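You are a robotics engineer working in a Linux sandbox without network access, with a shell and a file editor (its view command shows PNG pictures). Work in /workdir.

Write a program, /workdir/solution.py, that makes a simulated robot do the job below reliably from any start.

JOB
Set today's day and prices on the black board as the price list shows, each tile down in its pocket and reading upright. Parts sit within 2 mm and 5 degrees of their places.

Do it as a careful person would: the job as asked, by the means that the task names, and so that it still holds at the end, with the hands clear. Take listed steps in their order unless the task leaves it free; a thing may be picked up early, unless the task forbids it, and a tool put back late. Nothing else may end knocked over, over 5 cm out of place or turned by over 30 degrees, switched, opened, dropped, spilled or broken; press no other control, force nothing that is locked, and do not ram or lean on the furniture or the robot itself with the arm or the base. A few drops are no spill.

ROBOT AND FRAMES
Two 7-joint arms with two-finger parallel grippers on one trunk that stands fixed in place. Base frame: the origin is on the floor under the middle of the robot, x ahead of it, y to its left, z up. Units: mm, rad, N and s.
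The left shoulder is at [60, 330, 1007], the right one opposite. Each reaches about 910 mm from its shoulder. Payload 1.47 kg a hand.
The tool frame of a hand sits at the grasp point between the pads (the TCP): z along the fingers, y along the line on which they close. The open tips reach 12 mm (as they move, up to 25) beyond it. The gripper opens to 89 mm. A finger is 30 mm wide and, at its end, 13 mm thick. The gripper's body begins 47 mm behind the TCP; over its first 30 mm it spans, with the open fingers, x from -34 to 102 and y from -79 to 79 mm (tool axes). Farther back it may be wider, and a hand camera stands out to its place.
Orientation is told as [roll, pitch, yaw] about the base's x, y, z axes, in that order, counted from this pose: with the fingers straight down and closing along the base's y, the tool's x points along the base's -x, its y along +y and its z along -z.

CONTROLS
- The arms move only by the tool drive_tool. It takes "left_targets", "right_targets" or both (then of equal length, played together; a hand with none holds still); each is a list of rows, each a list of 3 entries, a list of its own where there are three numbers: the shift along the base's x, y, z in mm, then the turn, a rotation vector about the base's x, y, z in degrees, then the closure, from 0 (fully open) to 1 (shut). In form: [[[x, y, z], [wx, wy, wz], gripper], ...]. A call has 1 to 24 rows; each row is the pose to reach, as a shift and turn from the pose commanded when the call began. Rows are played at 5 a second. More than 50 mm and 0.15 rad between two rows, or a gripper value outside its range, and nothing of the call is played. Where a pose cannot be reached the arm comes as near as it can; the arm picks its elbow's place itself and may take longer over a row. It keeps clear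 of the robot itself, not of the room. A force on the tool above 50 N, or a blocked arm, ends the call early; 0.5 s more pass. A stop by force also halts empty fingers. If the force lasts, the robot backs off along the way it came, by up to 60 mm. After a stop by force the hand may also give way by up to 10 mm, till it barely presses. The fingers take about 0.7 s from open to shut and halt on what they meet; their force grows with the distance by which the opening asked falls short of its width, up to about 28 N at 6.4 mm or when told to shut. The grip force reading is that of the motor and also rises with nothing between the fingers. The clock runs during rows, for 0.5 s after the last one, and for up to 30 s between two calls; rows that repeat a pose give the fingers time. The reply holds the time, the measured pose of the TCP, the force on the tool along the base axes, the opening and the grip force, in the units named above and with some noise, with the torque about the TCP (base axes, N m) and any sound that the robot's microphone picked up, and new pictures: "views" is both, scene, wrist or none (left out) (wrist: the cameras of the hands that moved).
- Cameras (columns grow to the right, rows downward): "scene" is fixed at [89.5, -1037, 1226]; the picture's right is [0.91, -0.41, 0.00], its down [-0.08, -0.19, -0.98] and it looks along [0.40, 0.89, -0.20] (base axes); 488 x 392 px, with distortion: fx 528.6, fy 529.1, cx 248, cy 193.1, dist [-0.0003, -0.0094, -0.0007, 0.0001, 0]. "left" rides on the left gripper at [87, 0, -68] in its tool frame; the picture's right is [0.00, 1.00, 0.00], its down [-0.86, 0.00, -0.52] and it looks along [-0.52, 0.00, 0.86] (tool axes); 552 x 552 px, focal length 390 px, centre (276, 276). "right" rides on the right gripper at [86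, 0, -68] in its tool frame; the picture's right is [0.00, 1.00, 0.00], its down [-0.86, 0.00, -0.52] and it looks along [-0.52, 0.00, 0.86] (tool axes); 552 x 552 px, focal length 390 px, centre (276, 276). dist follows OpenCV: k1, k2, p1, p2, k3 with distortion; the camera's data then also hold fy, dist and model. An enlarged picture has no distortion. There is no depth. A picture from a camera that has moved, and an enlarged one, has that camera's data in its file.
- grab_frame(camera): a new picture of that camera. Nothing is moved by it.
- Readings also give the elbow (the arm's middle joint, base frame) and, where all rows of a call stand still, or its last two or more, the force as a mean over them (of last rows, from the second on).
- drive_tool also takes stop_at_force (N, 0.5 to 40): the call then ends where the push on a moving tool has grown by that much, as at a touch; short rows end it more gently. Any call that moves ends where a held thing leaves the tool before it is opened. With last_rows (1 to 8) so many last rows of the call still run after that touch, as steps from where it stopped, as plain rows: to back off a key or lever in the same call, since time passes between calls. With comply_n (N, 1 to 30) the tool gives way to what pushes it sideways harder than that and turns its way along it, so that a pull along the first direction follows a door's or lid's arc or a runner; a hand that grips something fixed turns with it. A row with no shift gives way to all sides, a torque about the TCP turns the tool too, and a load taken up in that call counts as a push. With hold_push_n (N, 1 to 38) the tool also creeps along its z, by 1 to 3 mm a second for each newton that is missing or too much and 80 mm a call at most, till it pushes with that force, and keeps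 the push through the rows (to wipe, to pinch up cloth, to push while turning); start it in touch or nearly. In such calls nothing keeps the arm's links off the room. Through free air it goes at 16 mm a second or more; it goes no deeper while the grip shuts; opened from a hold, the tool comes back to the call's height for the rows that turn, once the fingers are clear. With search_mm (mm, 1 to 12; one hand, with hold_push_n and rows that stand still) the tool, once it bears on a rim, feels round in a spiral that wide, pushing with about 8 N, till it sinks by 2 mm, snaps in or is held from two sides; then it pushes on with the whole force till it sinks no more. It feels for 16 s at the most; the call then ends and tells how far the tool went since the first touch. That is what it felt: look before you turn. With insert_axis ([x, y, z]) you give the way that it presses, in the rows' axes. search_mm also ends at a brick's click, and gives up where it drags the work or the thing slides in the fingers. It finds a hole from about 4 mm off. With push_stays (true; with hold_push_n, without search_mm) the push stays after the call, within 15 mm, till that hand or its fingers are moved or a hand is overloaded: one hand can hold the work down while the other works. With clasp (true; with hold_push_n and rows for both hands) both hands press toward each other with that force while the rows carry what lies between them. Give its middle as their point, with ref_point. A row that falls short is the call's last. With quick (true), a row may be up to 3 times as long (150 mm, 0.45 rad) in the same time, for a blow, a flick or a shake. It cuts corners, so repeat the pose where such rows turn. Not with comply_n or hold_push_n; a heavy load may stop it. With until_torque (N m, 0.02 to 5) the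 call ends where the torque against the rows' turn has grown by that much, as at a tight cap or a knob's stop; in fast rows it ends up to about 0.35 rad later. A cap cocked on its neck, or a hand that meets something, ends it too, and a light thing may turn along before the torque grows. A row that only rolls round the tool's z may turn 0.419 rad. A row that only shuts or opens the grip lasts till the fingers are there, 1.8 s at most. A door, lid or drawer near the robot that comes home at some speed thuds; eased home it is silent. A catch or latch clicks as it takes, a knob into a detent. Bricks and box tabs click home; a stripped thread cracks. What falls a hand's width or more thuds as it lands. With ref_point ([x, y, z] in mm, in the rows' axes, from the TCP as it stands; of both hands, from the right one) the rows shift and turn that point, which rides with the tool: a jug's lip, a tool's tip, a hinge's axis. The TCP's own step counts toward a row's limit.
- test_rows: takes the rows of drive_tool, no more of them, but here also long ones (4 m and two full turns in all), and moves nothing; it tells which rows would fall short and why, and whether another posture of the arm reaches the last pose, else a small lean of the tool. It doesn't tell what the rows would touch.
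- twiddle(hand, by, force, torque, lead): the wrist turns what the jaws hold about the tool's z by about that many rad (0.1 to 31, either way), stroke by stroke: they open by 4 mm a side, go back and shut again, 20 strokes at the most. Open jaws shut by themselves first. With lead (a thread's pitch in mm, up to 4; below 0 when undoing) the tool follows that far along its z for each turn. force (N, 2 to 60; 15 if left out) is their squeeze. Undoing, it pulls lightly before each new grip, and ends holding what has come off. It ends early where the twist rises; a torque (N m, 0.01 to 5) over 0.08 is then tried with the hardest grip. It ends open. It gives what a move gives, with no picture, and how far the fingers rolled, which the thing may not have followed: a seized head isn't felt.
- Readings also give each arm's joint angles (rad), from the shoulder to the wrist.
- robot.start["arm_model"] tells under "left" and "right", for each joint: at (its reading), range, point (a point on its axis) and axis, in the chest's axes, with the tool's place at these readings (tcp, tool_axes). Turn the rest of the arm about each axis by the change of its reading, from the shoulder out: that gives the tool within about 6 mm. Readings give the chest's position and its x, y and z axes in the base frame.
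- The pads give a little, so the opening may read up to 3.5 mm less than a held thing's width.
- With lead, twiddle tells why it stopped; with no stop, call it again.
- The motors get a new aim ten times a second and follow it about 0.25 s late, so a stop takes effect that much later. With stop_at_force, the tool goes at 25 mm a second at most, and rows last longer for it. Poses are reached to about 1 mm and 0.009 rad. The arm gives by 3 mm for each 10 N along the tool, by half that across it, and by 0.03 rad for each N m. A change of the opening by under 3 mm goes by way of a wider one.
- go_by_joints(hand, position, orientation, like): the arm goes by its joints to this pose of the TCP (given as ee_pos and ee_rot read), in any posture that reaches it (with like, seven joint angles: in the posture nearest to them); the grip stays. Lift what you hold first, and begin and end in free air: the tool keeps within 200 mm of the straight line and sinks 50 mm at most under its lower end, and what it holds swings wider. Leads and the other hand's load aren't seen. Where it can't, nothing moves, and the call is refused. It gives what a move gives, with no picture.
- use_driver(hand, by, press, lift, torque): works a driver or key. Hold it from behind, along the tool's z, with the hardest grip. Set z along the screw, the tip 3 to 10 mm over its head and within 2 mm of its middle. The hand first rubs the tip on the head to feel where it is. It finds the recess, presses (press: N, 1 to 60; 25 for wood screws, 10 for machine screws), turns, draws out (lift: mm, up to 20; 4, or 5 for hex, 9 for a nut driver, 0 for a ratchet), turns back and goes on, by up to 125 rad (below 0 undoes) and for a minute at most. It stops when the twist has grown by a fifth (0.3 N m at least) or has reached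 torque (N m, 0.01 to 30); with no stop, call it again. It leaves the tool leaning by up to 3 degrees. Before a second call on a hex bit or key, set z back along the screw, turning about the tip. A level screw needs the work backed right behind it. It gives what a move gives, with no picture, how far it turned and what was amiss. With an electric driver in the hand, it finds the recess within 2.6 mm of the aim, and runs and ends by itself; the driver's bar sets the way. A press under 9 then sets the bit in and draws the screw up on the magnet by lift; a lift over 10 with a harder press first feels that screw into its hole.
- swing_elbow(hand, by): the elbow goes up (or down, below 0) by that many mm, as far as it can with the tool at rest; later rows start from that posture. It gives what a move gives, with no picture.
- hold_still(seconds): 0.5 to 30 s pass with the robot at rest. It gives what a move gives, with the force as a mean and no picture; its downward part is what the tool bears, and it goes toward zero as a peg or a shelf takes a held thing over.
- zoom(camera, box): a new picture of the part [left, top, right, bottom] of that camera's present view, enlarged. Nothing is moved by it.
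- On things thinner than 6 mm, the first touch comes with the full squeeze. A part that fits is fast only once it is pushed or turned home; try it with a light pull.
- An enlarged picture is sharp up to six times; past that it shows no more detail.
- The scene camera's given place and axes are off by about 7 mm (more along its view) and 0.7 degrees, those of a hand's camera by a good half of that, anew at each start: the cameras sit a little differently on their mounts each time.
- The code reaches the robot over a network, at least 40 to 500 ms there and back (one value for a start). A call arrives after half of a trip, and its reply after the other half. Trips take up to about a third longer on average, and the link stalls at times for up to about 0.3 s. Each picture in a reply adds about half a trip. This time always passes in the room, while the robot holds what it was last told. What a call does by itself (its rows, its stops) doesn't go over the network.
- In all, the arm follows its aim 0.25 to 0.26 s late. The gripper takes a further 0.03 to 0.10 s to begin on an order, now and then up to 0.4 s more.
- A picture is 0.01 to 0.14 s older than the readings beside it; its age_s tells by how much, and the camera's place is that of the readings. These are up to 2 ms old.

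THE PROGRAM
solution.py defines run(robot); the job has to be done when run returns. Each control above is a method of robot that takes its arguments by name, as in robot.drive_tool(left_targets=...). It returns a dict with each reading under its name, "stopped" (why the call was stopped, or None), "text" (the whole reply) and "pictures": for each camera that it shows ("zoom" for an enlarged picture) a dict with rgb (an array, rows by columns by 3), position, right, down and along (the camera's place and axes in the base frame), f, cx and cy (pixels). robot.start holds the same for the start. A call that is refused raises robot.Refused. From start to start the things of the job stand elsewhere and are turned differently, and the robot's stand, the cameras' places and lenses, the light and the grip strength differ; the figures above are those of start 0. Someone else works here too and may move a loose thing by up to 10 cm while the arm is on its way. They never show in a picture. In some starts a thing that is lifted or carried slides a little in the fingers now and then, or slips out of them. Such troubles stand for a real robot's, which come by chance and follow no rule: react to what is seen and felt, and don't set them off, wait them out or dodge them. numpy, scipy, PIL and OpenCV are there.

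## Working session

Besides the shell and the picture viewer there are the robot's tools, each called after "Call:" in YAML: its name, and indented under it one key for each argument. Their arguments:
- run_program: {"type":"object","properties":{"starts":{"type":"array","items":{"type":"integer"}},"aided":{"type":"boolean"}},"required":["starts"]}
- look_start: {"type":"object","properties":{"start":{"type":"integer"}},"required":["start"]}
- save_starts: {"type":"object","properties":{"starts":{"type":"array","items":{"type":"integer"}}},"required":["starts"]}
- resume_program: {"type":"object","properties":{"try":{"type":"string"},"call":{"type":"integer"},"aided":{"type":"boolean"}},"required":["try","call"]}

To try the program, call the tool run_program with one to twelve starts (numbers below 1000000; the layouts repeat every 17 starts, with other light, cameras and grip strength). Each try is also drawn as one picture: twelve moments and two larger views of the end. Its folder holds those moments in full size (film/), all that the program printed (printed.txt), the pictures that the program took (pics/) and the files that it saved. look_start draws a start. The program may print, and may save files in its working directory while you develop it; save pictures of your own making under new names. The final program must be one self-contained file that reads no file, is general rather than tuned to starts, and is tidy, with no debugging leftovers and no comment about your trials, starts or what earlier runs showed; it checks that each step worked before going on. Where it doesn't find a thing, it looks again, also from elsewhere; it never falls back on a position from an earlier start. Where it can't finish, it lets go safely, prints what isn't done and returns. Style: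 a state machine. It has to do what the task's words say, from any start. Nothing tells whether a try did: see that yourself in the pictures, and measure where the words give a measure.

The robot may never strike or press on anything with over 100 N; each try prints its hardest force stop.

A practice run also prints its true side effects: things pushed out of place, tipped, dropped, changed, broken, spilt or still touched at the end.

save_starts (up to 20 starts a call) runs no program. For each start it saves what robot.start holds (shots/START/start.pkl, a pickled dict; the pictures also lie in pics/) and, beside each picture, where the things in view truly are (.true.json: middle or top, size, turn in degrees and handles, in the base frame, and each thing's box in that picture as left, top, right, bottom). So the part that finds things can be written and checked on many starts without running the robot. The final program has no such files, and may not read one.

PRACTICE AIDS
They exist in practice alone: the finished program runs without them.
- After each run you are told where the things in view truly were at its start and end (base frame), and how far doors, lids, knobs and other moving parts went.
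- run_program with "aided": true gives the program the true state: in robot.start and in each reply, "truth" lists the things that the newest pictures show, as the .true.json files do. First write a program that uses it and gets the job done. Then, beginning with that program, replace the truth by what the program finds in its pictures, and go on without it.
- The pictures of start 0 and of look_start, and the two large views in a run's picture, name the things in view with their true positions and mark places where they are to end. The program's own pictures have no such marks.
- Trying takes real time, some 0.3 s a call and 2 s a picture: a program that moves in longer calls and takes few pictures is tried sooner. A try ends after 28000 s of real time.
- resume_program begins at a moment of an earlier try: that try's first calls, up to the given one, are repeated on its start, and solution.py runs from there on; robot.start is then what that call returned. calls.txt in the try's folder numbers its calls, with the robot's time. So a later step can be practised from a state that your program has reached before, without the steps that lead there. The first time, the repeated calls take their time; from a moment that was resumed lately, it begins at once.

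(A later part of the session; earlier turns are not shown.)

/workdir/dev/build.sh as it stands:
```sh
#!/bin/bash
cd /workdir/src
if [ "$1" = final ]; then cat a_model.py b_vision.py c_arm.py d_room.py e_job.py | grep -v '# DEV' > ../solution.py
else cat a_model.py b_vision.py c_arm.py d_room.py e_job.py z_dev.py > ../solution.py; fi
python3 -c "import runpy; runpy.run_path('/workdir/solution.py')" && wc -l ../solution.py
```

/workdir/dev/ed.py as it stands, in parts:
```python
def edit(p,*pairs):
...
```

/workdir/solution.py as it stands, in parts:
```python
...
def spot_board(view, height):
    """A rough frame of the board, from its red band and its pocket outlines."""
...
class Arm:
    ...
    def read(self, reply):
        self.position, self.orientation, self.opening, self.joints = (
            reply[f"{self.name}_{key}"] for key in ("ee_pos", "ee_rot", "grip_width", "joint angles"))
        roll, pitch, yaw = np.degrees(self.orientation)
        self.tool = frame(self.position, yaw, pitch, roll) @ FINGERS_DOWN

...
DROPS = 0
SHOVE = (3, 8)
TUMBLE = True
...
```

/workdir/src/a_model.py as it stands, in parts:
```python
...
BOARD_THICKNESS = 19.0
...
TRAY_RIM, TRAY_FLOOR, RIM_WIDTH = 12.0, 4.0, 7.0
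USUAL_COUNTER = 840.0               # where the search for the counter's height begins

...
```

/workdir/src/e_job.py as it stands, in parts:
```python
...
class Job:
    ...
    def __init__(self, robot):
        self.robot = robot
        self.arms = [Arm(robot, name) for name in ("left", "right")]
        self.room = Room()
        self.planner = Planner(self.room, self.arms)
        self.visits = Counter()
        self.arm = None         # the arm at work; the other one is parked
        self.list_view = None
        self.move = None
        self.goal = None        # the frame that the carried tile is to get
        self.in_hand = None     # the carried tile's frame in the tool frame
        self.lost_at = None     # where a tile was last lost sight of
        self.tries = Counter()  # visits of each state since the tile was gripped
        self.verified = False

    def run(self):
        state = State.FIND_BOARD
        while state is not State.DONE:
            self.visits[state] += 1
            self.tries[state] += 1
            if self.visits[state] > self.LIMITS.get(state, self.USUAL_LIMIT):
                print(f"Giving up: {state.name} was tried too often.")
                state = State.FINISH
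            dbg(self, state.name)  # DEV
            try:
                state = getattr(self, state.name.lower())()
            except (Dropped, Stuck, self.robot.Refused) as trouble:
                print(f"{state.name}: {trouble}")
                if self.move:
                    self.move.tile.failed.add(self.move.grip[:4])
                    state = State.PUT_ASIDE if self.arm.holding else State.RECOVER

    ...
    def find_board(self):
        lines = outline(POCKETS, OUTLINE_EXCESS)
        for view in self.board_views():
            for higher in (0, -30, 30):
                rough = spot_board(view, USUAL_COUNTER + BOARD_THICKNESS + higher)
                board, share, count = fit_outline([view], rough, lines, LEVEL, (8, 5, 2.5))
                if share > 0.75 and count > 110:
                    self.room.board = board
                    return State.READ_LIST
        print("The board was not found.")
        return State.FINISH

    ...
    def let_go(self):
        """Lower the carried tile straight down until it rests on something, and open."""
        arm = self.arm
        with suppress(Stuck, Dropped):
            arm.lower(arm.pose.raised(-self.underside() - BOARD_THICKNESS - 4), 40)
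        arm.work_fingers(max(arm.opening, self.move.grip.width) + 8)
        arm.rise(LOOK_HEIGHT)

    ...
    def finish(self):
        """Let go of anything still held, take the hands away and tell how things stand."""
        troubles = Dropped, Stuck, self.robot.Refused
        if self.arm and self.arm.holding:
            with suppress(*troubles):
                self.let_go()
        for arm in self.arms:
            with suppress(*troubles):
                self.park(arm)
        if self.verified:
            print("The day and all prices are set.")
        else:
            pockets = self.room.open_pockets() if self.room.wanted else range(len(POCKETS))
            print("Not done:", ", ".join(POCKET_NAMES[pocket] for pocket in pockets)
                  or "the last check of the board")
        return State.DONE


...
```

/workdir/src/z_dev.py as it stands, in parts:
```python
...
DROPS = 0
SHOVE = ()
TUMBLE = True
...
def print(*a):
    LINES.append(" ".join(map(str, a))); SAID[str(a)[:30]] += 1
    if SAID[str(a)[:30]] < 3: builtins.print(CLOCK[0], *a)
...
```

```bash
cd /workdir/dev; python3 - <<'E'
from ed import edit
edit('z_dev.py',('SHOVE = (3, 8)','SHOVE = ()'))
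edit('a_model.py',
('USUAL_COUNTER = 840.0               # where the search for the counter\'s height begins','COUNTER_HEIGHTS = (840, 810, 870, 780, 900)     # the levels on which the board is sought'))
edit('e_job.py',
('''            for higher in (0, -30, 30):
                rough = spot_board(view, USUAL_COUNTER + BOARD_THICKNESS + higher)''','''            for counter in COUNTER_HEIGHTS:
                rough = spot_board(view, counter + BOARD_THICKNESS)'''),
('''        self.robot = robot
        self.arms = [Arm''','''        self.robot = robot
        self.troubles = Dropped, Stuck, robot.Refused, ValueError, cv2.error    # or a failed fit
        self.arms = [Arm'''),
('except (Dropped, Stuck, self.robot.Refused) as trouble:','except self.troubles as trouble:'),
('''        troubles = Dropped, Stuck, self.robot.Refused
''',''),
('''            with suppress(*troubles):
                self.let_go()''','''            with suppress(*self.troubles):
                self.let_go()'''),
('''            with suppress(*troubles):
                self.park''','''            with suppress(*self.troubles):
                self.park'''))
E
./build.sh final; cat > lint.py <<'E'
import ast,re,collections
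src=open('/workdir/solution.py').read(); t=ast.parse(src)
words=collections.Counter(re.findall(r'[A-Za-z_]\w*',src))
for n in ast.walk(t):
    names=[]
    if isinstance(n,(ast.FunctionDef,ast.ClassDef)): names=[n.name]
    elif isinstance(n,(ast.Import,ast.ImportFrom)): names=[a.asname or a.name for a in n.names]
    elif isinstance(n,ast.Name) and isinstance(n.ctx,ast.Store): names=[n.id]
    elif isinstance(n,ast.Attribute) and isinstance(n.ctx,ast.Store): names=[n.attr]
    for k in names:
        if words[k]<2: print('unused',k,n.lineno)
    if isinstance(n,ast.FunctionDef):
        st={m.id for m in ast.walk(n) if isinstance(m,ast.Name) and isinstance(m.ctx,ast.Store)}|{a.arg for a in n.args.args}
        ld={m.id for m in ast.walk(n) if isinstance(m,ast.Name) and isinstance(m.ctx,ast.Load)}
        if st-ld-{'_','self','cls'}: print('local unused',n.name,st-ld-{'_'})
for i,l in enumerate(src.split('\n'),1):
    if len(l)>100: print(i,len(l),l.strip()[:110])
print(re.findall(r'\n\n\n\n+',src).__len__(),'triple blanks', 'dbg' in src)
E
python3 lint.py
```

```text
1837 ../solution.py
unused SLIDING 179
local unused high_gap {'y'}
unused find_board 1488
unused read_list 1500
unused plan 1593
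unused approach 1619
unused inspect 1630
unused grasp 1647
unused relocate 1722
unused insert 1734
unused put_aside 1747
unused set_down 1772
unused recover 1789
unused search 1796
unused verify 1806
unused finish 1819
54 102 POCKET_NAMES = ["the day"] + [f"digit {digit} of price {price}" for price in "123" for digit in "123"]
369 102 points.append(place + np.add(kind.size, excess) * (normal / 2 + share * normal[::-1]))
515 101 return basis, np.column_stack([right, -down]) * FACE_SCALE / np.linalg.norm(ink - ink.mean())
535 101 basis, gradient = self.blurred(round(float(np.hypot(blur, 0.5 * view.grain(matrix))), 1))
541 102 change = -np.linalg.solve(slopes.T @ slopes + prior, slopes.T @ gaps + prior @ values)
635 108 tile.frame = max(guesses, key=lambda guess: ink_at(view, guess, face.size)[face.lettered].sum())
636 111 if abs(tile.frame[2, 3] - height) < 45 and (tile.face or len(guesses) == 2 and tile.misfit < ANY_TILE):
653 102 flats = np.array([view.flat(layer, plane, area, scale) for view, layer in zip(views, layers)])
693 104 fits = [fit_outline(views, guess @ frame(pitch=pitch, roll=roll), outline([(0, 0, kind)], -0.6),
745 102 reply[f"{self.name}_{key}"] for key in ("ee_pos", "ee_rot", "grip_width", "joint angles"))
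1092 104 for tile in sorted(self.face_up_tiles(), key=lambda tile: flat_distance(tile.frame, new.frame)):
1150 103 TIP_MARGIN = 3.0                    # how far the tips stay above the ground when a tile is turned over
1683 101 guess = min((view.tool @ nudged(self.in_hand, slide @ freedoms[:2]) for slide in slides),
1803 102 room.absorb_tumbled(views, {face.kind for face in missing | room.missing()}, self.lost_at)
0 triple blanks False
```

```bash
cd /workdir; ls; dev/build.sh final; wc -l solution.py; python3 dev/lint.py
```

```text
dev
pics
runs
shots
solution.py
src
start0
1837 ../solution.py
1837 solution.py
unused SLIDING 179
local unused high_gap {'y'}
unused find_board 1488
unused read_list 1500
unused plan 1593
unused approach 1619
unused inspect 1630
unused grasp 1647
unused relocate 1722
unused insert 1734
unused put_aside 1747
unused set_down 1772
unused recover 1789
unused search 1796
unused verify 1806
unused finish 1819
54 102 POCKET_NAMES = ["the day"] + [f"digit {digit} of price {price}" for price in "123" for digit in "123"]
369 102 points.append(place + np.add(kind.size, excess) * (normal / 2 + share * normal[::-1]))
515 101 return basis, np.column_stack([right, -down]) * FACE_SCALE / np.linalg.norm(ink - ink.mean())
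535 101 basis, gradient = self.blurred(round(float(np.hypot(blur, 0.5 * view.grain(matrix))), 1))
541 102 change = -np.linalg.solve(slopes.T @ slopes + prior, slopes.T @ gaps + prior @ values)
635 108 tile.frame = max(guesses, key=lambda guess: ink_at(view, guess, face.size)[face.lettered].sum())
636 111 if abs(tile.frame[2, 3] - height) < 45 and (tile.face or len(guesses) == 2 and tile.misfit < ANY_TILE):
653 102 flats = np.array([view.flat(layer, plane, area, scale) for view, layer in zip(views, layers)])
693 104 fits = [fit_outline(views, guess @ frame(pitch=pitch, roll=roll), outline([(0, 0, kind)], -0.6),
745 102 reply[f"{self.name}_{key}"] for key in ("ee_pos", "ee_rot", "grip_width", "joint angles"))
1092 104 for tile in sorted(self.face_up_tiles(), key=lambda tile: flat_distance(tile.frame, new.frame)):
1150 103 TIP_MARGIN = 3.0                    # how far the tips stay above the ground when a tile is turned over
1683 101 guess = min((view.tool @ nudged(self.in_hand, slide @ freedoms[:2]) for slide in slides),
1803 102 room.absorb_tumbled(views, {face.kind for face in missing | room.missing()}, self.lost_at)
0 triple blanks False
```

```bash
cd /workdir; cat dev/build.sh; cat dev/ed.py; cat src/a_model.py
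```

```text
#!/bin/bash
cd /workdir/src
if [ "$1" = final ]; then cat a_model.py b_vision.py c_arm.py d_room.py e_job.py | grep -v '# DEV' > ../solution.py
else cat a_model.py b_vision.py c_arm.py d_room.py e_job.py z_dev.py > ../solution.py; fi
python3 -c "import runpy; runpy.run_path('/workdir/solution.py')" && wc -l ../solution.py
def edit(p,*pairs):
    p='/workdir/src/'+p
    s=open(p).read()
    for a,b in pairs:
        if isinstance(a,tuple):
            i=s.index(a[0]); j=s.index(a[1],i); s=s[:i]+b+s[j:]
        else:
            assert s.count(a)==1,(p,a,s.count(a)); s=s.replace(a,b)
    open(p,'w').write(s)
"""Set the day and the prices on the black pocket board as the price list shows.

The hand cameras are calibrated on the board's pocket outlines.  The tiles pictured
on the price list are cut out and serve as the templates by which the real tiles are
recognised and measured, on the counter and in the fingers.  A state machine (Job)
then moves one tile at a time and checks every step by picture, grip width or touch.

Units are mm, degrees and N.  A frame is a 4 x 4 matrix in the base frame.  The frame
of a printed thing lies in the middle of its face, x to the right and y up as it reads.
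"""
import itertools
from collections import Counter
from contextlib import suppress
from dataclasses import dataclass, field
from enum import Enum, auto
from functools import lru_cache
from typing import NamedTuple

import cv2
import numpy as np
from scipy.ndimage import gaussian_filter, gaussian_filter1d, gaussian_gradient_magnitude
from scipy.optimize import least_squares
from scipy.spatial.transform import Rotation


# ------------------------------------------------------------------ shapes of the things

TILE_THICKNESS = 18.0


class Kind(NamedTuple):
    """A sort of tile, as it lies."""
    size: tuple             # width and height of its top
    bar: tuple = None       # length, thickness and y of the red underline; None on a blank top
    listed: float = 1.0     # how much larger the list prints its lettering
    thickness: float = TILE_THICKNESS

    @property
    def tumbled(self):
        """The same tile face down, on its long side and on its end."""
        short, long = sorted(self.size)
        return (Kind((short, long)), Kind((TILE_THICKNESS, long), thickness=short),
                Kind((TILE_THICKNESS, short), thickness=long))


DIGIT = Kind((30.0, 40.0), (21.4, 3.3, -13.55), 1.135)
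DAY = Kind((56.0, 34.0), (42.2, 2.5, -11.33), 1.11)

BOARD_SIZE = (280.0, 235.0)
BOARD_THICKNESS = 19.0
BAND_HEIGHT = 58.0                  # the red band along the board's top
POCKETS = [(78.0, 86.5, DAY)] + [(x, y, DIGIT) for y in (29.5, -26.5, -82.5)
                                 for x in (-2.0, 45.0, 92.0)]
POCKET_NAMES = ["the day"] + [f"digit {digit} of price {price}" for price in "123" for digit in "123"]
POCKET_DEPTH = 7.0
OUTLINE_EXCESS = 2.55               # a pocket's light outline, over the size of its tile
BLANK_SPOTS = [(x, y) for x in (-100.0, -70.0) for y in (-80.0, -35.0, 10.0)]

LIST_SCALE = 1.05                   # the list pictures the board at this scale
LIST_SLOPE = 60.0
LIST_WIDTH = 420.0
LIST_BELOW, LIST_ABOVE = 142.0, 166.0       # panel below and above the picture's middle
LIST_BOX = ((-LIST_WIDTH / 2, LIST_WIDTH / 2), (22 - LIST_BELOW, LIST_ABOVE), (-1, 0))

TRAY_SIZE = (250.0, 260.0)
TRAY_RIM, TRAY_FLOOR, RIM_WIDTH = 12.0, 4.0, 7.0
COUNTER_HEIGHTS = (840, 810, 870, 780, 900)     # the levels on which the board is sought

FULL_OPENING = 88.7


def tip_depth(opening):
    """How far the finger tips reach beyond the TCP; they swing back as they open."""
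    return float(np.interp(opening, (0, 30, 36, 46, 62, 75, 89),
                           (24.3, 24.8, 24.5, 23.6, 20.8, 17.3, 12.1)))


def finger_boxes(opening):
    """Pads, pad carriers and links as (x, y, z) ranges in the tool frame."""
    half, tip = opening / 2, tip_depth(opening)
    boxes = [((-15, 15), (half, half + 13), (tip - 42, tip)),
             ((-12, 12), (half - 4, half + 34), (tip - 72, tip - 42))]
    return boxes + [(x, (-y[1], -y[0]), z) for x, y, z in boxes]


BODY_BOXES = [((-32, 32), (-52, 52), (-150, -47)),      # housing
              ((-9, 9), (-88, 88), (-95, -50)),         # outer links
              ((-57, -30), (-18, 18), (-130, -83)),     # plug
              ((30, 112), (-16, 16), (-130, -66)),      # camera and bracket
              ((-48, 48), (-48, 48), (-250, -150))]     # wrist


def box_points(box, step):
    """Points on the surface of a box."""
    axes = [np.linspace(a, b, int(np.ceil((b - a) / step)) + 1) for a, b in box]
    points = np.stack(np.meshgrid(*axes), -1).reshape(-1, 3)
    return points[np.isclose(points[..., None], np.array(box)).any((1, 2))]


@lru_cache(maxsize=None)
def hand_points(opening):
    """Points on the fingers and points on the rest of the hand, in the tool frame."""
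    return (np.vstack([box_points(box, 6) for box in finger_boxes(opening)]),
            np.vstack([box_points(box, 14) for box in BODY_BOXES]))


@lru_cache(maxsize=None)
def pad_points(opening):
    """Points on the inner faces of the pads, in the tool frame."""
    tip = tip_depth(opening)
    return np.array(list(itertools.product(np.linspace(-15, 15, 6), (-opening / 2, opening / 2),
                                           np.linspace(tip - 42, tip, 8))))


def tile_box(kind):
    width, height = kind.size
    return (-width / 2, width / 2), (-height / 2, height / 2), (-kind.thickness, 0)


@lru_cache(maxsize=None)
def tile_points(kind):
    return box_points(tile_box(kind), 9)


# ------------------------------------------------------------------------------ geometry

def frame(position=(0, 0, 0), yaw=0.0, pitch=0.0, roll=0.0):
    matrix = np.eye(4)
    matrix[:3, :3] = Rotation.from_euler("xyz", (roll, pitch, yaw), degrees=True).as_matrix()
    matrix[:3, 3] = position
    return matrix


def nudged(matrix, twist):
    """The frame shifted and turned in its own axes by (x, y, z, rotation vector)."""
    step = np.eye(4)
    step[:3, :3] = cv2.Rodrigues(np.radians(np.asarray(twist[3:], float)))[0]
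    step[:3, 3] = twist[:3]
    return matrix @ step


def placed(matrix, points):
    """Points given in a frame (with or without z), in the base frame."""
    points = np.asarray(points, float)
    return points @ matrix[:3, :points.shape[-1]].T + matrix[:3, 3]


def local(matrix, points):
    return (np.asarray(points, float) - matrix[:3, 3]) @ matrix[:3, :3]


def relative(outer, inner):
    return np.linalg.solve(outer, inner)


def yaw_of(matrix):
    return float(np.degrees(np.arctan2(matrix[1, 0], matrix[0, 0])))


def tilt_of(matrix):
    return float(np.degrees(np.arccos(np.clip(matrix[2, 2], -1, 1))))


def wrapped(angle):
    return (angle + 180) % 360 - 180


def flat_distance(a, b):
    return float(np.hypot(*(a[:2, 3] - b[:2, 3])))


def within(outer, size, inner):
    """Whether a frame's origin lies over a rectangle of that size round another's."""
    return bool((abs(local(outer, inner[:3, 3])[:2]) < np.divide(size, 2)).all())


FINGERS_DOWN = np.diag([-1.0, 1.0, -1.0, 1.0])
SHIFTS, TURNS = np.eye(6)[:3], np.eye(6)[3:]
SLIDING = np.array([*SHIFTS[:2], TURNS[2]])     # the freedoms of a thing on a known level
LEVEL = np.array([*SHIFTS, TURNS[2]])           # ... on an unknown level
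FREE = np.eye(6)


class Pose(NamedTuple):
    """A tool pose whose closing line is level.  A positive lean lifts the camera."""
    x: float
    y: float
    z: float
    heading: float
    lean: float = 0.0

    @classmethod
    def of(cls, tool):
        heading = np.degrees(np.arctan2(-tool[0, 1], tool[1, 1]))
        return cls(*tool[:3, 3], heading, np.degrees(np.arctan2(tool[2, 0], -tool[2, 2])))

    @property
    def tool(self):
        return frame(self[:3], self.heading, self.lean) @ FINGERS_DOWN

    def raised(self, by):
        return self._replace(z=self.z + by)
```

```bash
cd /workdir; cat src/b_vision.py
```

```text
# ------------------------------------------------------------------------------ pictures

def grid(size, scale):
    """x and y of the pixel centres of a flat picture of that size, at scale px/mm."""
    columns, rows = (int(round(side * scale)) for side in size)
    return np.meshgrid((np.arange(columns) - (columns - 1) / 2) / scale,
                       ((rows - 1) / 2 - np.arange(rows)) / scale)


def rectangle(x, y, centre, size, soft):
    """Coverage of a rectangle whose edges are ramps of the width soft."""
    return (np.clip((size[0] / 2 - abs(x - centre[0])) / soft + 0.5, 0, 1)
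            * np.clip((size[1] / 2 - abs(y - centre[1])) / soft + 0.5, 0, 1))


class View:
    """A hand camera's picture, with the parts that the robot's own hand hides."""

    def __init__(self, picture, arm):
        self.arm, self.tool = arm, arm.tool
        rgb = np.asarray(picture["rgb"], np.float32)
        self.green, self.white = np.ascontiguousarray(rgb[..., 1]), rgb.min(2)
        self.red = (rgb[..., 0] - rgb[..., 1]) / (rgb[..., 0] + rgb[..., 1] + 20)
        self.lens = np.array([[picture["f"], 0, picture["cx"] - 0.5],
                              [0, picture["f"], picture["cy"] - 0.5], [0, 0, 1]])
        axes = np.column_stack([picture[name] for name in ("right", "down", "along")])
        self.given = frame(picture["position"])
        self.given[:3, :3] = Rotation.from_matrix(axes).as_matrix()
        self.clear = np.ones(rgb.shape[:2], np.float32)
        for box in finger_boxes(arm.opening):
            self.hide(self.tool, box)

    @property
    def camera(self):
        return nudged(self.given, self.arm.mount)

    def pixels(self, points):
        rays = local(self.camera, points) @ self.lens.T
        return rays[..., :2] / np.maximum(rays[..., 2:], 1.0)

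    def on_plane(self, pixels, plane, mount=None):
        """Where the pixels' rays meet a plane, in that plane's x and y."""
        camera = relative(plane, self.camera if mount is None else nudged(self.given, mount))
        rays = np.column_stack([pixels, np.ones(len(pixels))]) @ np.linalg.inv(self.lens).T
        rays = rays @ camera[:3, :3].T
        return camera[:2, 3] - rays[:, :2] * camera[2, 3] / rays[:, 2:]

    def silhouette(self, matrix, box):
        """Mask of the pixels that a box covers."""
        corners = self.pixels(placed(matrix, list(itertools.product(*box))))
        mask = np.zeros(self.clear.shape, np.uint8)
        hull = cv2.convexHull(np.clip(corners, -2e4, 2e4).round().astype(np.int32))
        return cv2.fillConvexPoly(mask, hull, 1) > 0

    @property
    def edges(self):
        return np.clip(30 * gaussian_gradient_magnitude(np.log(self.green + 10), 0.8), 0, 1)

    def hide(self, matrix, box):
        self.clear[self.silhouette(matrix, box)] = 0

    def flat(self, layer, plane, size, scale):
        """The layer as it looks on a plane, seen square on."""
        columns, rows = (int(round(side * scale)) for side in size)
        to_plane = np.array([[1, 0, -(columns - 1) / 2], [0, -1, (rows - 1) / 2],
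                             [0, 0, scale]])
        warp = self.lens @ relative(self.camera, plane)[:3, [0, 1, 3]] @ to_plane
        return cv2.warpPerspective(layer, warp, (columns, rows),
                                   flags=cv2.INTER_LINEAR | cv2.WARP_INVERSE_MAP)

    def sample(self, layer, points):
        """The layer at the points, NaN where they are hidden or outside the picture."""
        at = self.pixels(points).reshape(len(points), -1, 2).astype(np.float32)
        values = cv2.remap(layer, at, None, cv2.INTER_CUBIC)
        values[cv2.remap(self.clear, at, None, cv2.INTER_LINEAR) < 0.99] = np.nan
        return values.reshape(points.shape[:-1])

    def count_visible(self, points):
        return int(np.isfinite(self.sample(self.green, points)).sum())

    def shows(self, matrix, kind):
        """Whether the print of such a tile would lie in clear view there, and near enough."""
        return bool(0 < self.grain(matrix) < 1.4 and
                    self.flat(self.clear, matrix, np.subtract(kind.size, 3), 0.5).min() > 0.99)

    def separation(self, a, b):
        """How far apart two frames appear, in mm across the line of sight."""
        return np.linalg.norm(self.pixels(a[:3, 3]) - self.pixels(b[:3, 3])) * self.grain(a)

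    def confuses(self, a, b):
        """Whether two frames look the same in this view."""
        return self.separation(a, b) < 2.5 and abs(wrapped(yaw_of(a) - yaw_of(b))) < 4

    def grain(self, matrix):
        """The size of a pixel, in mm, at the frame's origin."""
        return local(self.camera, matrix[:3, 3])[2] / self.lens[0, 0]


# -------------------------------------------------------------- the board and the price list

def best_match(view, layers, templates, planes, size, scale):
    """Score and frame of the best place for the templates on any of the planes."""
    x, y = grid(size, scale)
    best = (-1.0, None)
    layers = [cv2.GaussianBlur(layer * view.clear, (0, 0), 1.2) for layer in layers]
    for plane in planes:
        score = 0
        for layer, template in zip(layers, templates):
            flat = view.flat(layer, plane, size, scale)
            flat[::2, ::2] += 0.05       # keeps blank areas from matching by chance
            score += cv2.matchTemplate(flat, template.astype(np.float32), cv2.TM_CCOEFF_NORMED)
        row, column = np.unravel_index(score.argmax(), score.shape)
        if score[row, column] / len(layers) > best[0]:
            height, width = templates[0].shape
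            patch = np.s_[row:row + height, column:column + width]
            best = (score[row, column] / len(layers),
                    plane @ frame((x[patch].mean(), y[patch].mean(), 0)))
    return best


def band_template(x, y):
    return rectangle(x, y, (0, (BOARD_SIZE[1] - BAND_HEIGHT) / 2), (BOARD_SIZE[0], BAND_HEIGHT), 4)


def spot_board(view, height):
    """A rough frame of the board, from its red band and its pocket outlines."""
    x, y = grid(np.add(BOARD_SIZE, 10), 0.4)
    outlines = sum(rectangle(x, y, place, np.add(kind.size, 6), 4)
                   - rectangle(x, y, place, np.add(kind.size, -1), 4) for *place, kind in POCKETS)
    thin = cv2.morphologyEx(view.white, cv2.MORPH_TOPHAT, np.ones((5, 5)))
    layers = np.clip(thin / 40, 0, 1), np.clip(view.red * 3, 0, 1)
    middle = view.on_plane(view.lens[None, :2, 2], frame((0, 0, height)))[0]
    planes = [frame((*middle, height), yaw) for yaw in range(0, 360, 3)]
    return best_match(view, layers, (outlines, band_template(x, y)), planes, (900, 900), 0.4)[1]


def spot_list(view, board):
    """A rough frame of the list's picture, which leans on the counter behind the board."""
    x, y = (axis / LIST_SCALE for axis in grid(np.multiply(BOARD_SIZE, LIST_SCALE), 0.4))
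    cells = sum(rectangle(x, y, place, kind.size, 4) for *place, kind in POCKETS)
    layers = view.green / 255, np.clip(view.red * 3, 0, 1)
    foot = board[:3, 3] - (0, 0, BOARD_THICKNESS)
    planes = [frame(foot + (behind, 0, 0), yaw, roll=LIST_SLOPE) @ frame((0, LIST_BELOW, 0))
              for behind in range(100, 340, 12) for yaw in range(-114, -65, 6)]
    return best_match(view, layers, (cells, band_template(x, y)), planes, (900, 330), 0.4)[1]


def spot_tray(view, counter):
    """Score and frame of the best match for a tray's rim in the view."""
    x, y = grid(np.add(TRAY_SIZE, 24), 0.5)
    rim = (rectangle(x, y, (0, 0), np.add(TRAY_SIZE, 2), 2)
           - rectangle(x, y, (0, 0), np.subtract(TRAY_SIZE, 12), 2))
    level = frame((0, 0, counter + TRAY_RIM))
    middle = view.on_plane(view.lens[None, :2, 2], level)[0]
    planes = [level @ frame((*middle, 0), yaw) for yaw in range(0, 180, 2)]
    return best_match(view, [view.edges], [rim], planes, (560, 560), 0.5)


def outline(pockets, excess, scale=1.0):
    """Points along the sides of the pockets, with their outward normals."""
    points, normals = [], []
    for *place, kind in pockets:
        for normal in np.array([(1, 0), (-1, 0), (0, 1), (0, -1)]):
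            for share in np.linspace(-0.38, 0.38, 5):
                points.append(place + np.add(kind.size, excess) * (normal / 2 + share * normal[::-1]))
                normals.append(normal)
    return np.array(points) * scale, np.array(normals, float)


def trace(view, plane, points, normals, reach, ridge):
    """Search across an outline for a light line (ridge) or for an edge, best light-to-dark.

    Returns the indices of the points where one was found, and its pixels there."""
    step, blur = 0.1, max(0.6, 0.9 * view.grain(plane))
    rim = int(2.5 * blur / step)
    across = np.arange(-round(reach / step) - rim, round(reach / step) + rim + 1) * step
    strips = (points[:, None, None] + across[:, None, None] * normals[:, None, None]
              + np.linspace(-2, 2, 5)[:, None] * normals[:, None, None, ::-1])
    profile = view.sample(view.white if ridge else view.green, placed(plane, strips)).mean(2)
    order = 2 if ridge else 1
    response = -gaussian_filter1d(profile, blur / step, 1, order, truncate=2.5 + ridge)
    response = np.nan_to_num(response[:, rim:-rim]) * (blur / step) ** order
    if not ridge:
        response = np.maximum(response, -0.6 * response)
    peak = response.argmax(1)
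    found = np.flatnonzero((response.max(1) > 5) & (peak > 0) & (peak < response.shape[1] - 1))
    on_line = points + across[rim + peak, None] * normals
    return found, view.pixels(placed(plane, on_line[found]))


def fit_outline(views, plane, lines, freedoms, reaches, ridge=True, calibrate=()):
    """Fit a printed outline to the views, and with it the camera mounts of those arms.

    Returns the frame, the share of the visible outline that fits, and its point count."""
    points, normals = lines
    doubt = np.array([4, 4, 4, 0.5, 0.5, 0.5])      # of a camera's mount as it is given
    count = len(freedoms)
    for reach in reaches:
        traced = [(view, *trace(view, plane, points, normals, reach, ridge)) for view in views]
        if sum(len(found) for _, found, _ in traced) < 6:
            return plane, 0.0, 0

        def misfit(values):
            mounts = dict(zip(calibrate, values[count:].reshape(-1, 6)))
            moved = nudged(plane, values[:count] @ freedoms)
            gaps = [((view.on_plane(pixels, moved, mounts.get(view.arm)) - points[found])
                     * normals[found]).sum(1) for view, found, pixels in traced]
            return np.concatenate([*gaps, 0.02 * values[:count],
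                                   *(0.2 * mount / doubt for mount in mounts.values())])

        first = np.concatenate([np.zeros(count), *(arm.mount for arm in calibrate)])
        fit = least_squares(misfit, first, loss="soft_l1", f_scale=0.05 + 0.08 * reach, max_nfev=40)
        plane = nudged(plane, fit.x[:count] @ freedoms)
        for arm, mount in zip(calibrate, fit.x[count:].reshape(-1, 6)):
            arm.mount = mount
    good = int((abs(fit.fun[:-len(first)]) < 0.6).sum())
    visible = sum(view.count_visible(placed(plane, points)) for view in views)
    return plane, good / max(visible, 1), good


class Lettering:
    """The board's own print, by which it is found again when it has been pushed."""

    SCALE = 2.0     # px/mm

    def __init__(self, views, board):
        flats = [np.ma.masked_array(*self.flatten(view, board, BOARD_SIZE)) for view in views]
        x, y = grid(BOARD_SIZE, self.SCALE)
        repeating = (x > -25) & ((y < 62) | (x > 42))       # the pockets all look alike
        self.points, self.looks = self.marks(np.ma.median(flats, 0).filled(0), repeating)

    def flatten(self, view, board, size):
        """The board's plane seen square on, and which part of that is hidden."""
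        flat, clear = (view.flat(layer, board, size, self.SCALE)
                       for layer in (view.green, view.clear))
        return flat, clear < 0.99

    def marks(self, flat, hidden):
        """The places of a flat picture's distinctive marks, and their descriptors."""
        keys, looks = cv2.SIFT_create().detectAndCompute(flat.astype(np.uint8), np.uint8(~hidden))
        pixels = np.reshape([key.pt for key in keys], (-1, 2)) + 0.5
        return (pixels - np.divide(flat.shape[::-1], 2)) * (1, -1) / self.SCALE, looks

    def locate(self, view, board):
        """How far the view shows the print from its place, and the board's frame by it.

        Returns None if too little of the print is in sight."""
        points, looks = self.marks(*self.flatten(view, board, np.add(BOARD_SIZE, 260)))
        matches = cv2.BFMatcher().knnMatch(looks, self.looks, k=2) if len(points) else []
        pairs = np.unique([[*self.points[best.trainIdx], *points[best.queryIdx]]
                           for best, second in matches if best.distance < 0.8 * second.distance],
                          axis=0)
        if len(pairs) < 16:
            return None
        warp, agree = cv2.estimateAffinePartial2D(pairs[:, :2].copy(), pairs[:, 2:].copy(),
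                                                  ransacReprojThreshold=1.0)
        if agree.sum() < 16 or abs(np.hypot(*warp[0, :2]) - 1) > 0.025:
            return None
        was, now = np.split(pairs[agree.ravel() > 0], 2, axis=1)
        turn = yaw_of(warp)
        return (np.linalg.norm(now - was, axis=1).mean(),
                board @ frame((*now.mean(0), 0), turn) @ frame((*-was.mean(0), 0)))


# ---------------------------------------------------------------------------------- tiles

FACE_SCALE = 2.5        # px/mm of the face templates
FACE_MARGIN = 4.4       # the rounded rim of a tile, both sides together, is left out
SAME_FACE = 0.08        # unexplained share up to which a tile is taken to show a listed face
STILL_THERE = 0.3       # ... up to which a known tile is taken to be where it was
ANY_TILE = 0.6          # ... up to which a thing with a red bar is taken for a tile


def ink_at(view, matrix, size, zoom=1.0):
    """The dark strokes on a face, with shadow and glare evened out."""
    flat = view.flat(view.green, matrix, size * zoom, FACE_SCALE / zoom)
    paper = cv2.morphologyEx(np.pad(flat, 20, "edge"), cv2.MORPH_CLOSE,
                             np.ones((21, 21), np.uint8))[20:-20, 20:-20]
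    ink = (paper - flat) / (paper + 0.1 * paper.max() + 1)
    contrast = cv2.blur(cv2.dilate(ink, np.ones((25, 25), np.uint8)), (13, 13))
    return ink / (np.maximum(contrast, 0.3 * contrast.max()) + 1e-3)


class Face:
    """The print of a tile, as the list pictures it: ink from 0 (paper) to 1."""

    def __init__(self, view, cell, kind):
        self.kind = kind
        self.size = np.subtract(kind.size, FACE_MARGIN)
        self.x, self.y = grid(self.size, FACE_SCALE)
        length, thickness, bar_y = kind.bar
        self.lettered = self.y > bar_y + thickness / 2 + 1.5
        self.bar = rectangle(self.x, self.y, (0, bar_y), (length, thickness), 0.9)
        ink = ink_at(view, cell, self.size, kind.listed)
        paper, dark = np.percentile(ink, (40, 95))
        self.ink = np.clip((ink - paper) / max(dark - paper, 0.01), 0, 1) * self.lettered + self.bar

    def likeness(self, other):
        if other.kind != self.kind:
            return 0.0
        a, b = (gaussian_filter(face.ink, 1.5)[self.lettered] for face in (self, other))
        return float(np.corrcoef(a, b)[0, 1])

    @lru_cache(maxsize=None)
    def blurred(self, blur):
        """An orthonormal basis for the print in any focus near that one, and its gradient."""
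        ink, down, right, *curved = (
            gaussian_filter(self.ink, blur * FACE_SCALE, order, mode="nearest").ravel()
            for order in ((0, 0), (1, 0), (0, 1), (0, 2), (2, 0), (1, 1)))
        basis = np.linalg.qr(np.column_stack([np.ones_like(ink), ink, *curved]))[0]
        return basis, np.column_stack([right, -down]) * FACE_SCALE / np.linalg.norm(ink - ink.mean())

    def misfit(self, view, matrix, blur):
        """What the print leaves unexplained there; its squares sum to 1 if it explains nothing."""
        ink = cv2.GaussianBlur(ink_at(view, matrix, self.size), (0, 0), blur * FACE_SCALE,
                               borderType=cv2.BORDER_REPLICATE).ravel()
        ink = ink - ink.mean()
        if ink @ self.ink.ravel() <= 0:
            return np.full(len(ink), len(ink) ** -0.5)
        basis, _ = self.blurred(round(float(np.hypot(blur, 0.5 * view.grain(matrix))), 1))
        return (ink - basis @ (basis.T @ ink)) / np.linalg.norm(ink)

    def align(self, view, matrix, freedoms, doubts, blurs=(1.6, 0.6)):
        """Fit the face's frame to a view.  Returns the unexplained share and the frame."""
        points = np.column_stack([self.x.ravel(), self.y.ravel(), np.zeros(self.x.size)])
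        rays = points - local(matrix, view.camera[:3, 3])
        moves = freedoms[:, None, :3] + np.cross(np.radians(freedoms[:, None, 3:]), points)
        drifts = moves[..., :2] - moves[..., 2:] * rays[:, :2] / rays[:, 2:]
        values = np.zeros(len(freedoms))
        for blur in blurs:
            basis, gradient = self.blurred(round(float(np.hypot(blur, 0.5 * view.grain(matrix))), 1))
            slopes = (drifts * gradient).sum(2).T
            slopes -= basis @ (basis.T @ slopes)
            for _ in range(15):
                gaps = self.misfit(view, nudged(matrix, values @ freedoms), blur)
                prior = np.diag((gaps @ gaps + 1e-3) / 100 / np.square(doubts))
                change = -np.linalg.solve(slopes.T @ slopes + prior, slopes.T @ gaps + prior @ values)
                values += change
                if abs(change).max() < 0.05:
                    break
        return float(gaps @ gaps), nudged(matrix, values @ freedoms)


@dataclass(eq=False)
class Tile:
    frame: np.ndarray
    kind: Kind
    face: Face              # the listed face that it shows, None if it shows none of them
    misfit: float = 1.0
    grain: float = np.inf   # pixel size of the view that it was measured in
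    missed: int = 0         # views in a row that should have shown it and did not
    failed: set = field(default_factory=set)    # grips that did not work where it lies

    @property
    def tumbled(self):
        """Whether it lies face down, or on a side with its print toward its frame's x."""
        return self.kind.bar is None

    @property
    def bar(self):
        return self.frame @ frame((0, self.kind.bar[2], 0))

    @property
    def points(self):
        return placed(self.frame, tile_points(self.kind))

    def overlaps(self, other):
        """Whether the two would have to share some space."""
        low, high = np.transpose(tile_box(self.kind))
        points = local(self.frame, [*other.points, other.points.mean(0)])
        return bool(((points > low + 3) & (points < high - 3)).all(1).any())

    def allows(self, grip):
        """Whether neither that grip nor one with the fingers in the same places has failed."""
        return not {grip[:4], grip.footing} & self.failed

    def update(self, sighting):
        if flat_distance(self.frame, sighting.frame) > 8:
            self.failed = set()
        self.frame, self.kind, self.face = sighting.frame, sighting.kind, sighting.face
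        self.misfit, self.grain = sighting.misfit, sighting.grain


def underlines(view, plane):
    """Middle, direction and length of each short red bar, taken to lie in that plane."""
    thin = cv2.morphologyEx(cv2.GaussianBlur(view.red, (0, 0), 0.7), cv2.MORPH_TOPHAT,
                            np.ones((25, 25)))
    red = (np.minimum(thin, view.red) > 0.13) & (view.clear > 0)
    count, labels, stats, _ = cv2.connectedComponentsWithStats(red.astype(np.uint8))
    for label in range(1, count):
        if not 12 < stats[label, cv2.CC_STAT_AREA] < 6000:
            continue
        rows, columns = np.nonzero(labels == label)
        points = view.on_plane(np.column_stack([columns, rows]), plane)
        spread, axes = np.linalg.eigh(np.cov(points.T))
        thickness, length = np.sqrt(12 * abs(spread))
        if 14 < length < 60 and thickness < 0.33 * length:
            yield points.mean(0), np.degrees(np.arctan2(axes[1, 1], axes[0, 1])), length


def sight(view, pairs):
    """The tile that results from the best of these pairs of a face and a guessed frame."""
    fits = [(*face.align(view, guess, FREE, (8, 8, 12, 2, 2, 10)), face) for face, guess in pairs]
    misfit, matrix, face = min(fits, key=lambda fit: fit[0])
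    return Tile(matrix, face.kind, face if misfit < SAME_FACE else None, misfit, view.grain(matrix))


def spot_tiles(view, faces, height, expected):
    """The face-up tiles in a view: the expected ones where they lie, others by their bars."""
    tiles = []
    for tile in expected:
        if tile.face:
            new = sight(view, [(tile.face, tile.frame)])
            if new.face or (new.misfit < STILL_THERE and view.confuses(new.frame, tile.frame)):
                tiles.append(new if new.face else tile)
    level = frame((0, 0, height))
    for middle, direction, length in underlines(view, level):
        bar = level @ frame((*middle, 0), direction)
        if any(view.separation(tile.bar, bar) < 7 for tile in tiles):
            continue
        kind = min((DIGIT, DAY), key=lambda kind: abs(np.log(length / kind.bar[0])))
        guesses = [bar @ frame(yaw=turn) @ frame((0, -kind.bar[2], 0)) for turn in (0, 180)]
        guesses = [guess for guess in guesses if view.shows(guess, kind)]
        pairs = [(face, guess) for face in faces if face.kind == kind for guess in guesses]
        if not pairs:
            continue
        pairs.sort(key=lambda pair: np.square(pair[0].misfit(view, pair[1], 1.6)).sum())
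        tile = sight(view, pairs[:3])
        if tile.face is None:
            face = pairs[0][0]
            tile.frame = max(guesses, key=lambda guess: ink_at(view, guess, face.size)[face.lettered].sum())
        if abs(tile.frame[2, 3] - height) < 45 and (tile.face or len(guesses) == 2 and tile.misfit < ANY_TILE):
            tiles.append(tile)
    return tiles


def blank_tops(views, kind, ground):
    """Score and frame of the best match for such a tile's light, blank top at each height."""
    area, scale = (320, 320), 0.5
    x, y = grid(area, scale)
    around = grid(np.add(kind.size, 12), scale)
    border, core = (rectangle(*around, (0, 0), np.add(kind.size, excess), 2).astype(np.float32)
                    for excess in (4, -9))
    border -= rectangle(*around, (0, 0), np.subtract(kind.size, 4), 2)
    layers = [cv2.GaussianBlur(np.dstack([view.clear, view.green, view.edges]), (0, 0), 1.2)
              for view in views]

    def match(plane):
        flats = np.array([view.flat(layer, plane, area, scale) for view, layer in zip(views, layers)])
        clear, green, edges = flats[..., 0] > 0.9, flats[..., 1], flats[..., 2]
        darkest = np.where(clear, green, 255).min(0) * (clear.sum(0) > 1)
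        edges = (edges * clear).sum(0) / np.maximum(clear.sum(0), 2)
        score = (cv2.filter2D(edges, -1, (border - border.mean()) / border.sum())
                 * cv2.erode(darkest, np.uint8(core > 0.5)))
        best = np.unravel_index(score.argmax(), score.shape)
        return score[best], plane @ frame((x[best], y[best], 0))

    return [max((match(ground @ frame((0, 0, kind.thickness + height), yaw))
                 for yaw in range(0, 180, 10)), key=lambda found: found[0])
            for height in range(0, 29, 4)]


def is_blank(view, top, kind):
    """Whether the view shows no print on that top."""
    green = view.sample(view.green, placed(top, np.dstack(grid(np.subtract(kind.size, 7), 0.5))))
    green = green[np.isfinite(green)]
    return len(green) < 20 or np.percentile(green, 5) > 0.6 * np.percentile(green, 95)


def print_shown(views, top, kind):
    """How clearly the views show a red bar on a tile's side toward x; below 0 if it is blank."""
    side = top @ frame((kind.size[0] / 2, 0, -kind.thickness / 2), pitch=90)
    points = placed(side, np.dstack(grid((kind.thickness - 5, kind.size[1] - 5), 1.0)))
    evidence = 0.0
    for view in views:
        eye, red = local(side, view.camera[:3, 3]), view.sample(view.red, points)
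        facing = eye[2] / np.linalg.norm(eye)
        if facing > 0.12 and np.isfinite(red).all():
            evidence += facing * (np.percentile(red, 97) - np.median(red) - 0.08)
    return evidence


def spot_tumbled(views, kinds, ground):
    """What may be tiles of these kinds on that ground, print not up; the likeliest first."""
    guesses = [(*found, lying) for kind in kinds for lying in kind.tumbled
               for found in blank_tops(views, lying, ground)]
    found = []
    for _, guess, kind in sorted(guesses, key=lambda guess: -guess[0])[:8]:
        fits = [fit_outline(views, guess @ frame(pitch=pitch, roll=roll), outline([(0, 0, kind)], -0.6),
                            FREE, (4, 2.5, 1.5), ridge=False)
                for pitch, roll in ((0, 0), (20, 0), (-20, 0), (0, 20), (0, -20))]
        top, share, count = max(fits, key=lambda fit: fit[2])
        if share > 0.72 and count > 30 and all(is_blank(view, top, kind) for view in views):
            if tilt_of(top) < 5.5:
                top = frame(top[:3, 3], yaw_of(top))
            ways = top, top @ frame(yaw=180)
            if kind.thickness == TILE_THICKNESS:        # either side may come up: take the near one
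                top = min(ways, key=lambda way: way[0, 0])
            else:
                top = max(ways, key=lambda way: print_shown(views, way, kind))
            found.append((share, Tile(top, kind, None)))
    return [tile for _, tile in sorted(found, key=lambda pair: -pair[0])]
```

```bash
cd /workdir; cat src/c_arm.py
```

```text
# ---------------------------------------------------------------------------------- arms

class Dropped(Exception):
    """The tile has left the fingers."""


class Stuck(Exception):
    """A hand could not get to where it was sent."""


class Arm:
    """One arm: its reach, its latest readings and its motions."""

    ROW_MM, ROW_DEGREES = 36.0, 7.0

    def __init__(self, robot, name):
        self.robot, self.name = robot, name
        self.side = 1 if name == "left" else -1
        model = robot.start["arm_model"][name]
        points, last_axis = np.array(model["point"]), np.array(model["axis"][6])
        hand = np.array(model["tcp"]) - points[4]
        self.shoulder = robot.start["chest position"] + points[0] @ robot.start["chest axes"]
        self.upper, self.fore = np.linalg.norm(np.diff(points[[0, 3, 4]], axis=0), axis=1)
        self.kink = np.arccos(abs((points[4] - points[3]) @ model["axis"][4]) / self.fore)
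        self.hand_length = abs(hand @ last_axis)
        self.wrist_offset = np.linalg.norm(np.cross(hand, last_axis))
        self.spin = -np.sign(hand @ last_axis)
        self.swing = model["axis"][0][2]
        self.mount = np.zeros(6)        # correction of the camera's place on the hand
        self.closure = 0.0
        self.holding = False
        self.stopped = None             # why the last motion was stopped, if it was
        self.read(robot.start)
        self.aim = self.tool            # the commanded frame, as far as it is known

    def read(self, reply):
        self.position, self.orientation, self.opening, self.joints = (
            reply[f"{self.name}_{key}"] for key in ("ee_pos", "ee_rot", "grip_width", "joint angles"))
        roll, pitch, yaw = np.degrees(self.orientation)
        self.tool = frame(self.position, yaw, pitch, roll) @ FINGERS_DOWN

    @property
    def pose(self):
        return Pose.of(self.aim)

    def bearing(self, x, y):
        return np.degrees(np.arctan2(y - self.shoulder[1], x - self.shoulder[0]))

    def turn(self, pose):
        """The wrist's turn; its stops lie at 0 and 360, with the camera toward the shoulder."""
        return (pose.heading - self.bearing(pose.x, pose.y)) % 360

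    def posture(self, pose):
        """The reach to spare and the bend of the wrist, with the elbow above the arm."""
        heading, lean = np.radians(pose[3:])
        along = -np.array([np.sin(lean) * np.cos(heading), np.sin(lean) * np.sin(heading),
                           np.cos(lean)])
        flange = pose[:3] - self.hand_length * along - self.shoulder
        across = flange - (flange @ along) * along
        wrist = flange - self.wrist_offset * across / np.linalg.norm(across)
        reach = np.linalg.norm(wrist)
        cosine = (self.fore ** 2 + reach ** 2 - self.upper ** 2) / (2 * self.fore * reach)
        forearm = np.arcsin(wrist[2] / reach) - np.arccos(min(cosine, 1.0)) - self.kink
        fingers = np.arctan2(along[2], along[:2] @ wrist[:2] / np.hypot(*wrist[:2]))
        return self.upper + self.fore - reach, np.degrees(forearm - fingers)

    def effort(self, pose):
        """A cost that grows near the limits of the arm and is infinite beyond them."""
        spare, bend = self.posture(pose)
        from_stop = 180 - abs(self.turn(pose) - 180)
        if spare < 4 or bend < 3 or from_stop < 8:
            return np.inf
        return ((max(0.0, 30 - spare) / 14) ** 2 + (max(0.0, 18 - bend) / 8) ** 2
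                + (max(0.0, 25 - from_stop) / 14) ** 2)

    def path(self, goals, start=None):
        """Poses, one row apart, through the goals; the wrist keeps between its stops."""
        turn = self.turn(start or self.pose)
        if start is None:
            start, by_joint = self.pose, 180 + self.spin * np.degrees(self.joints[6])
            turn = by_joint + wrapped(turn - by_joint)
        poses, here = [], np.array(start._replace(heading=turn))
        for goal in goals:
            there = np.array(goal._replace(heading=self.turn(goal)))
            line = np.linspace(here, there, 41)
            line[:, 3] += self.bearing(line[:, 0], line[:, 1])
            steps = np.diff(line, axis=0)
            rows = 40 * max(np.linalg.norm(steps[:, :3], axis=1).max() / self.ROW_MM,
                            np.linalg.norm(steps[:, 3:], axis=1).max() / self.ROW_DEGREES)
            pace = np.cumsum([0.4, *np.ones(int(np.ceil(rows))), 0.4])
            for share in pace / pace[-1]:
                x, y, z, turn, lean = here + share * (there - here)
                poses.append(Pose(x, y, z, turn + self.bearing(x, y), lean))
            here = there
        return poses

    def rows(self, poses):
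        rows, last = [], np.zeros(3)
        for tool in (pose.tool for pose in poses):
            turn = Rotation.from_matrix(tool[:3, :3] @ self.aim[:3, :3].T).as_rotvec(degrees=True)
            long_way = turn * (1 - 360 / max(np.linalg.norm(turn), 1e-6))
            last = min(turn, long_way, key=lambda vector: np.linalg.norm(vector - last))
            rows.append([(tool[:3, 3] - self.aim[:3, 3]).tolist(), last.tolist(), self.closure])
        return {f"{self.name}_targets": rows}

    def can_follow(self, poses):
        """Ask the controller whether it could drive through these poses."""
        picks = np.unique(np.linspace(0, len(poses) - 1, 24).round().astype(int))
        try:
            reply = self.robot.test_rows(**self.rows([poses[index] for index in picks]))
        except self.robot.Refused:
            return True
        return "would fall short" not in reply["text"]

    def play(self, poses, **options):
        """Drive through the poses.  Returns False if the arm was stopped or fell short."""
        for first in range(0, len(poses), 24):
            part = poses[first:first + 24]
            reply = self.robot.drive_tool(**self.rows(part), **options)
            self.stopped = reply["stopped"]
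            self.read(reply)
            error = relative(part[-1].tool, self.tool)
            miss = np.linalg.norm(error[:3, 3])
            arrived = not self.stopped and "out of reach" not in reply["text"] and miss < 10
            self.aim = self.tool
            if arrived and miss < 2:        # mostly the scatter of the joints
                turn = Rotation.from_matrix(error[:3, :3]).as_rotvec(degrees=True)
                self.aim = nudged(part[-1].tool, 0.3 * np.concatenate([error[:3, 3], turn]))
            self.check_hold()
            if not arrived:
                return False
        return True

    def check_hold(self):
        if self.holding and "left the tool" in (self.stopped or ""):
            self.read(self.robot.hold_still(seconds=0.6))
        if self.holding and self.opening < TILE_THICKNESS - 6:
            self.holding = False
            raise Dropped("the tile slipped out of the fingers")

    def drive(self, *goals):
        if not self.play(self.path(goals)):
            raise Stuck(f"the {self.name} hand did not get to {np.round(goals[-1])}")

    def rise(self, by):
        """Go straight up, as far as the arm can."""
        self.play(self.path([self.pose.raised(by)]))

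    def lower(self, goal, slow, force=4):
        """Go over the goal and down, slowly over the last mm.  Returns True if it touched."""
        height = max(self.pose.z - goal.z, 1.0)
        slow = min(slow, height)
        heights = [*np.linspace(height, slow, 2 + int((height - slow) / 12))[1:],
                   *np.linspace(slow, 0, 2 + min(int(slow / 1.1), 12))[1:]]
        poses = self.path([goal.raised(height)]) + [goal.raised(up) for up in heights]
        if not self.play(poses, stop_at_force=force) and not self.stopped:
            raise Stuck(f"the {self.name} hand did not get down to {np.round(goal)}")
        return bool(self.stopped)

    @property
    def twist(self):
        """How far the joints are wound up from the posture with the elbow above the arm."""
        flipped = self.joints[5] < -0.1 or abs(self.joints[4]) > 1.6
        return np.pi if flipped else abs(self.joints[2])

    def untwist(self):
        """Take the posture with the elbow above the arm, at the same pose."""
        first, bend, last = np.radians([self.swing * self.bearing(*self.position[:2]),
                                        self.posture(self.pose)[1],
                                        self.spin * (self.turn(self.pose) - 180)]).tolist()
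        like = [first, 0.0, 0.0, self.joints[3], 0.0, bend, last]
        with suppress(self.robot.Refused):
            self.read(self.robot.go_by_joints(hand=self.name, position=list(self.position),
                                              orientation=list(self.orientation), like=like))
            self.aim = self.tool

    def feel_in(self, radius):
        """Bearing on a rim, feel round for the hole and push into it."""
        self.play([self.pose] * 3, hold_push_n=6, search_mm=radius, insert_axis=[0, 0, -1])

    def set_opening(self, opening):
        """Choose the opening that the fingers take during the next motion."""
        self.closure = float(np.clip(1 - opening / FULL_OPENING, 0, 1))

    def work_fingers(self, opening):
        self.holding = False
        self.set_opening(opening)
        self.play([self.pose] * 4)

    def look(self, box=None):
        """A new picture from the hand's camera, or of a part of its view."""
        reply = (self.robot.grab_frame(camera=self.name) if box is None
                 else self.robot.zoom(camera=self.name, box=[float(edge) for edge in box]))
        return View(reply["pictures"][self.name if box is None else "zoom"], self)
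```

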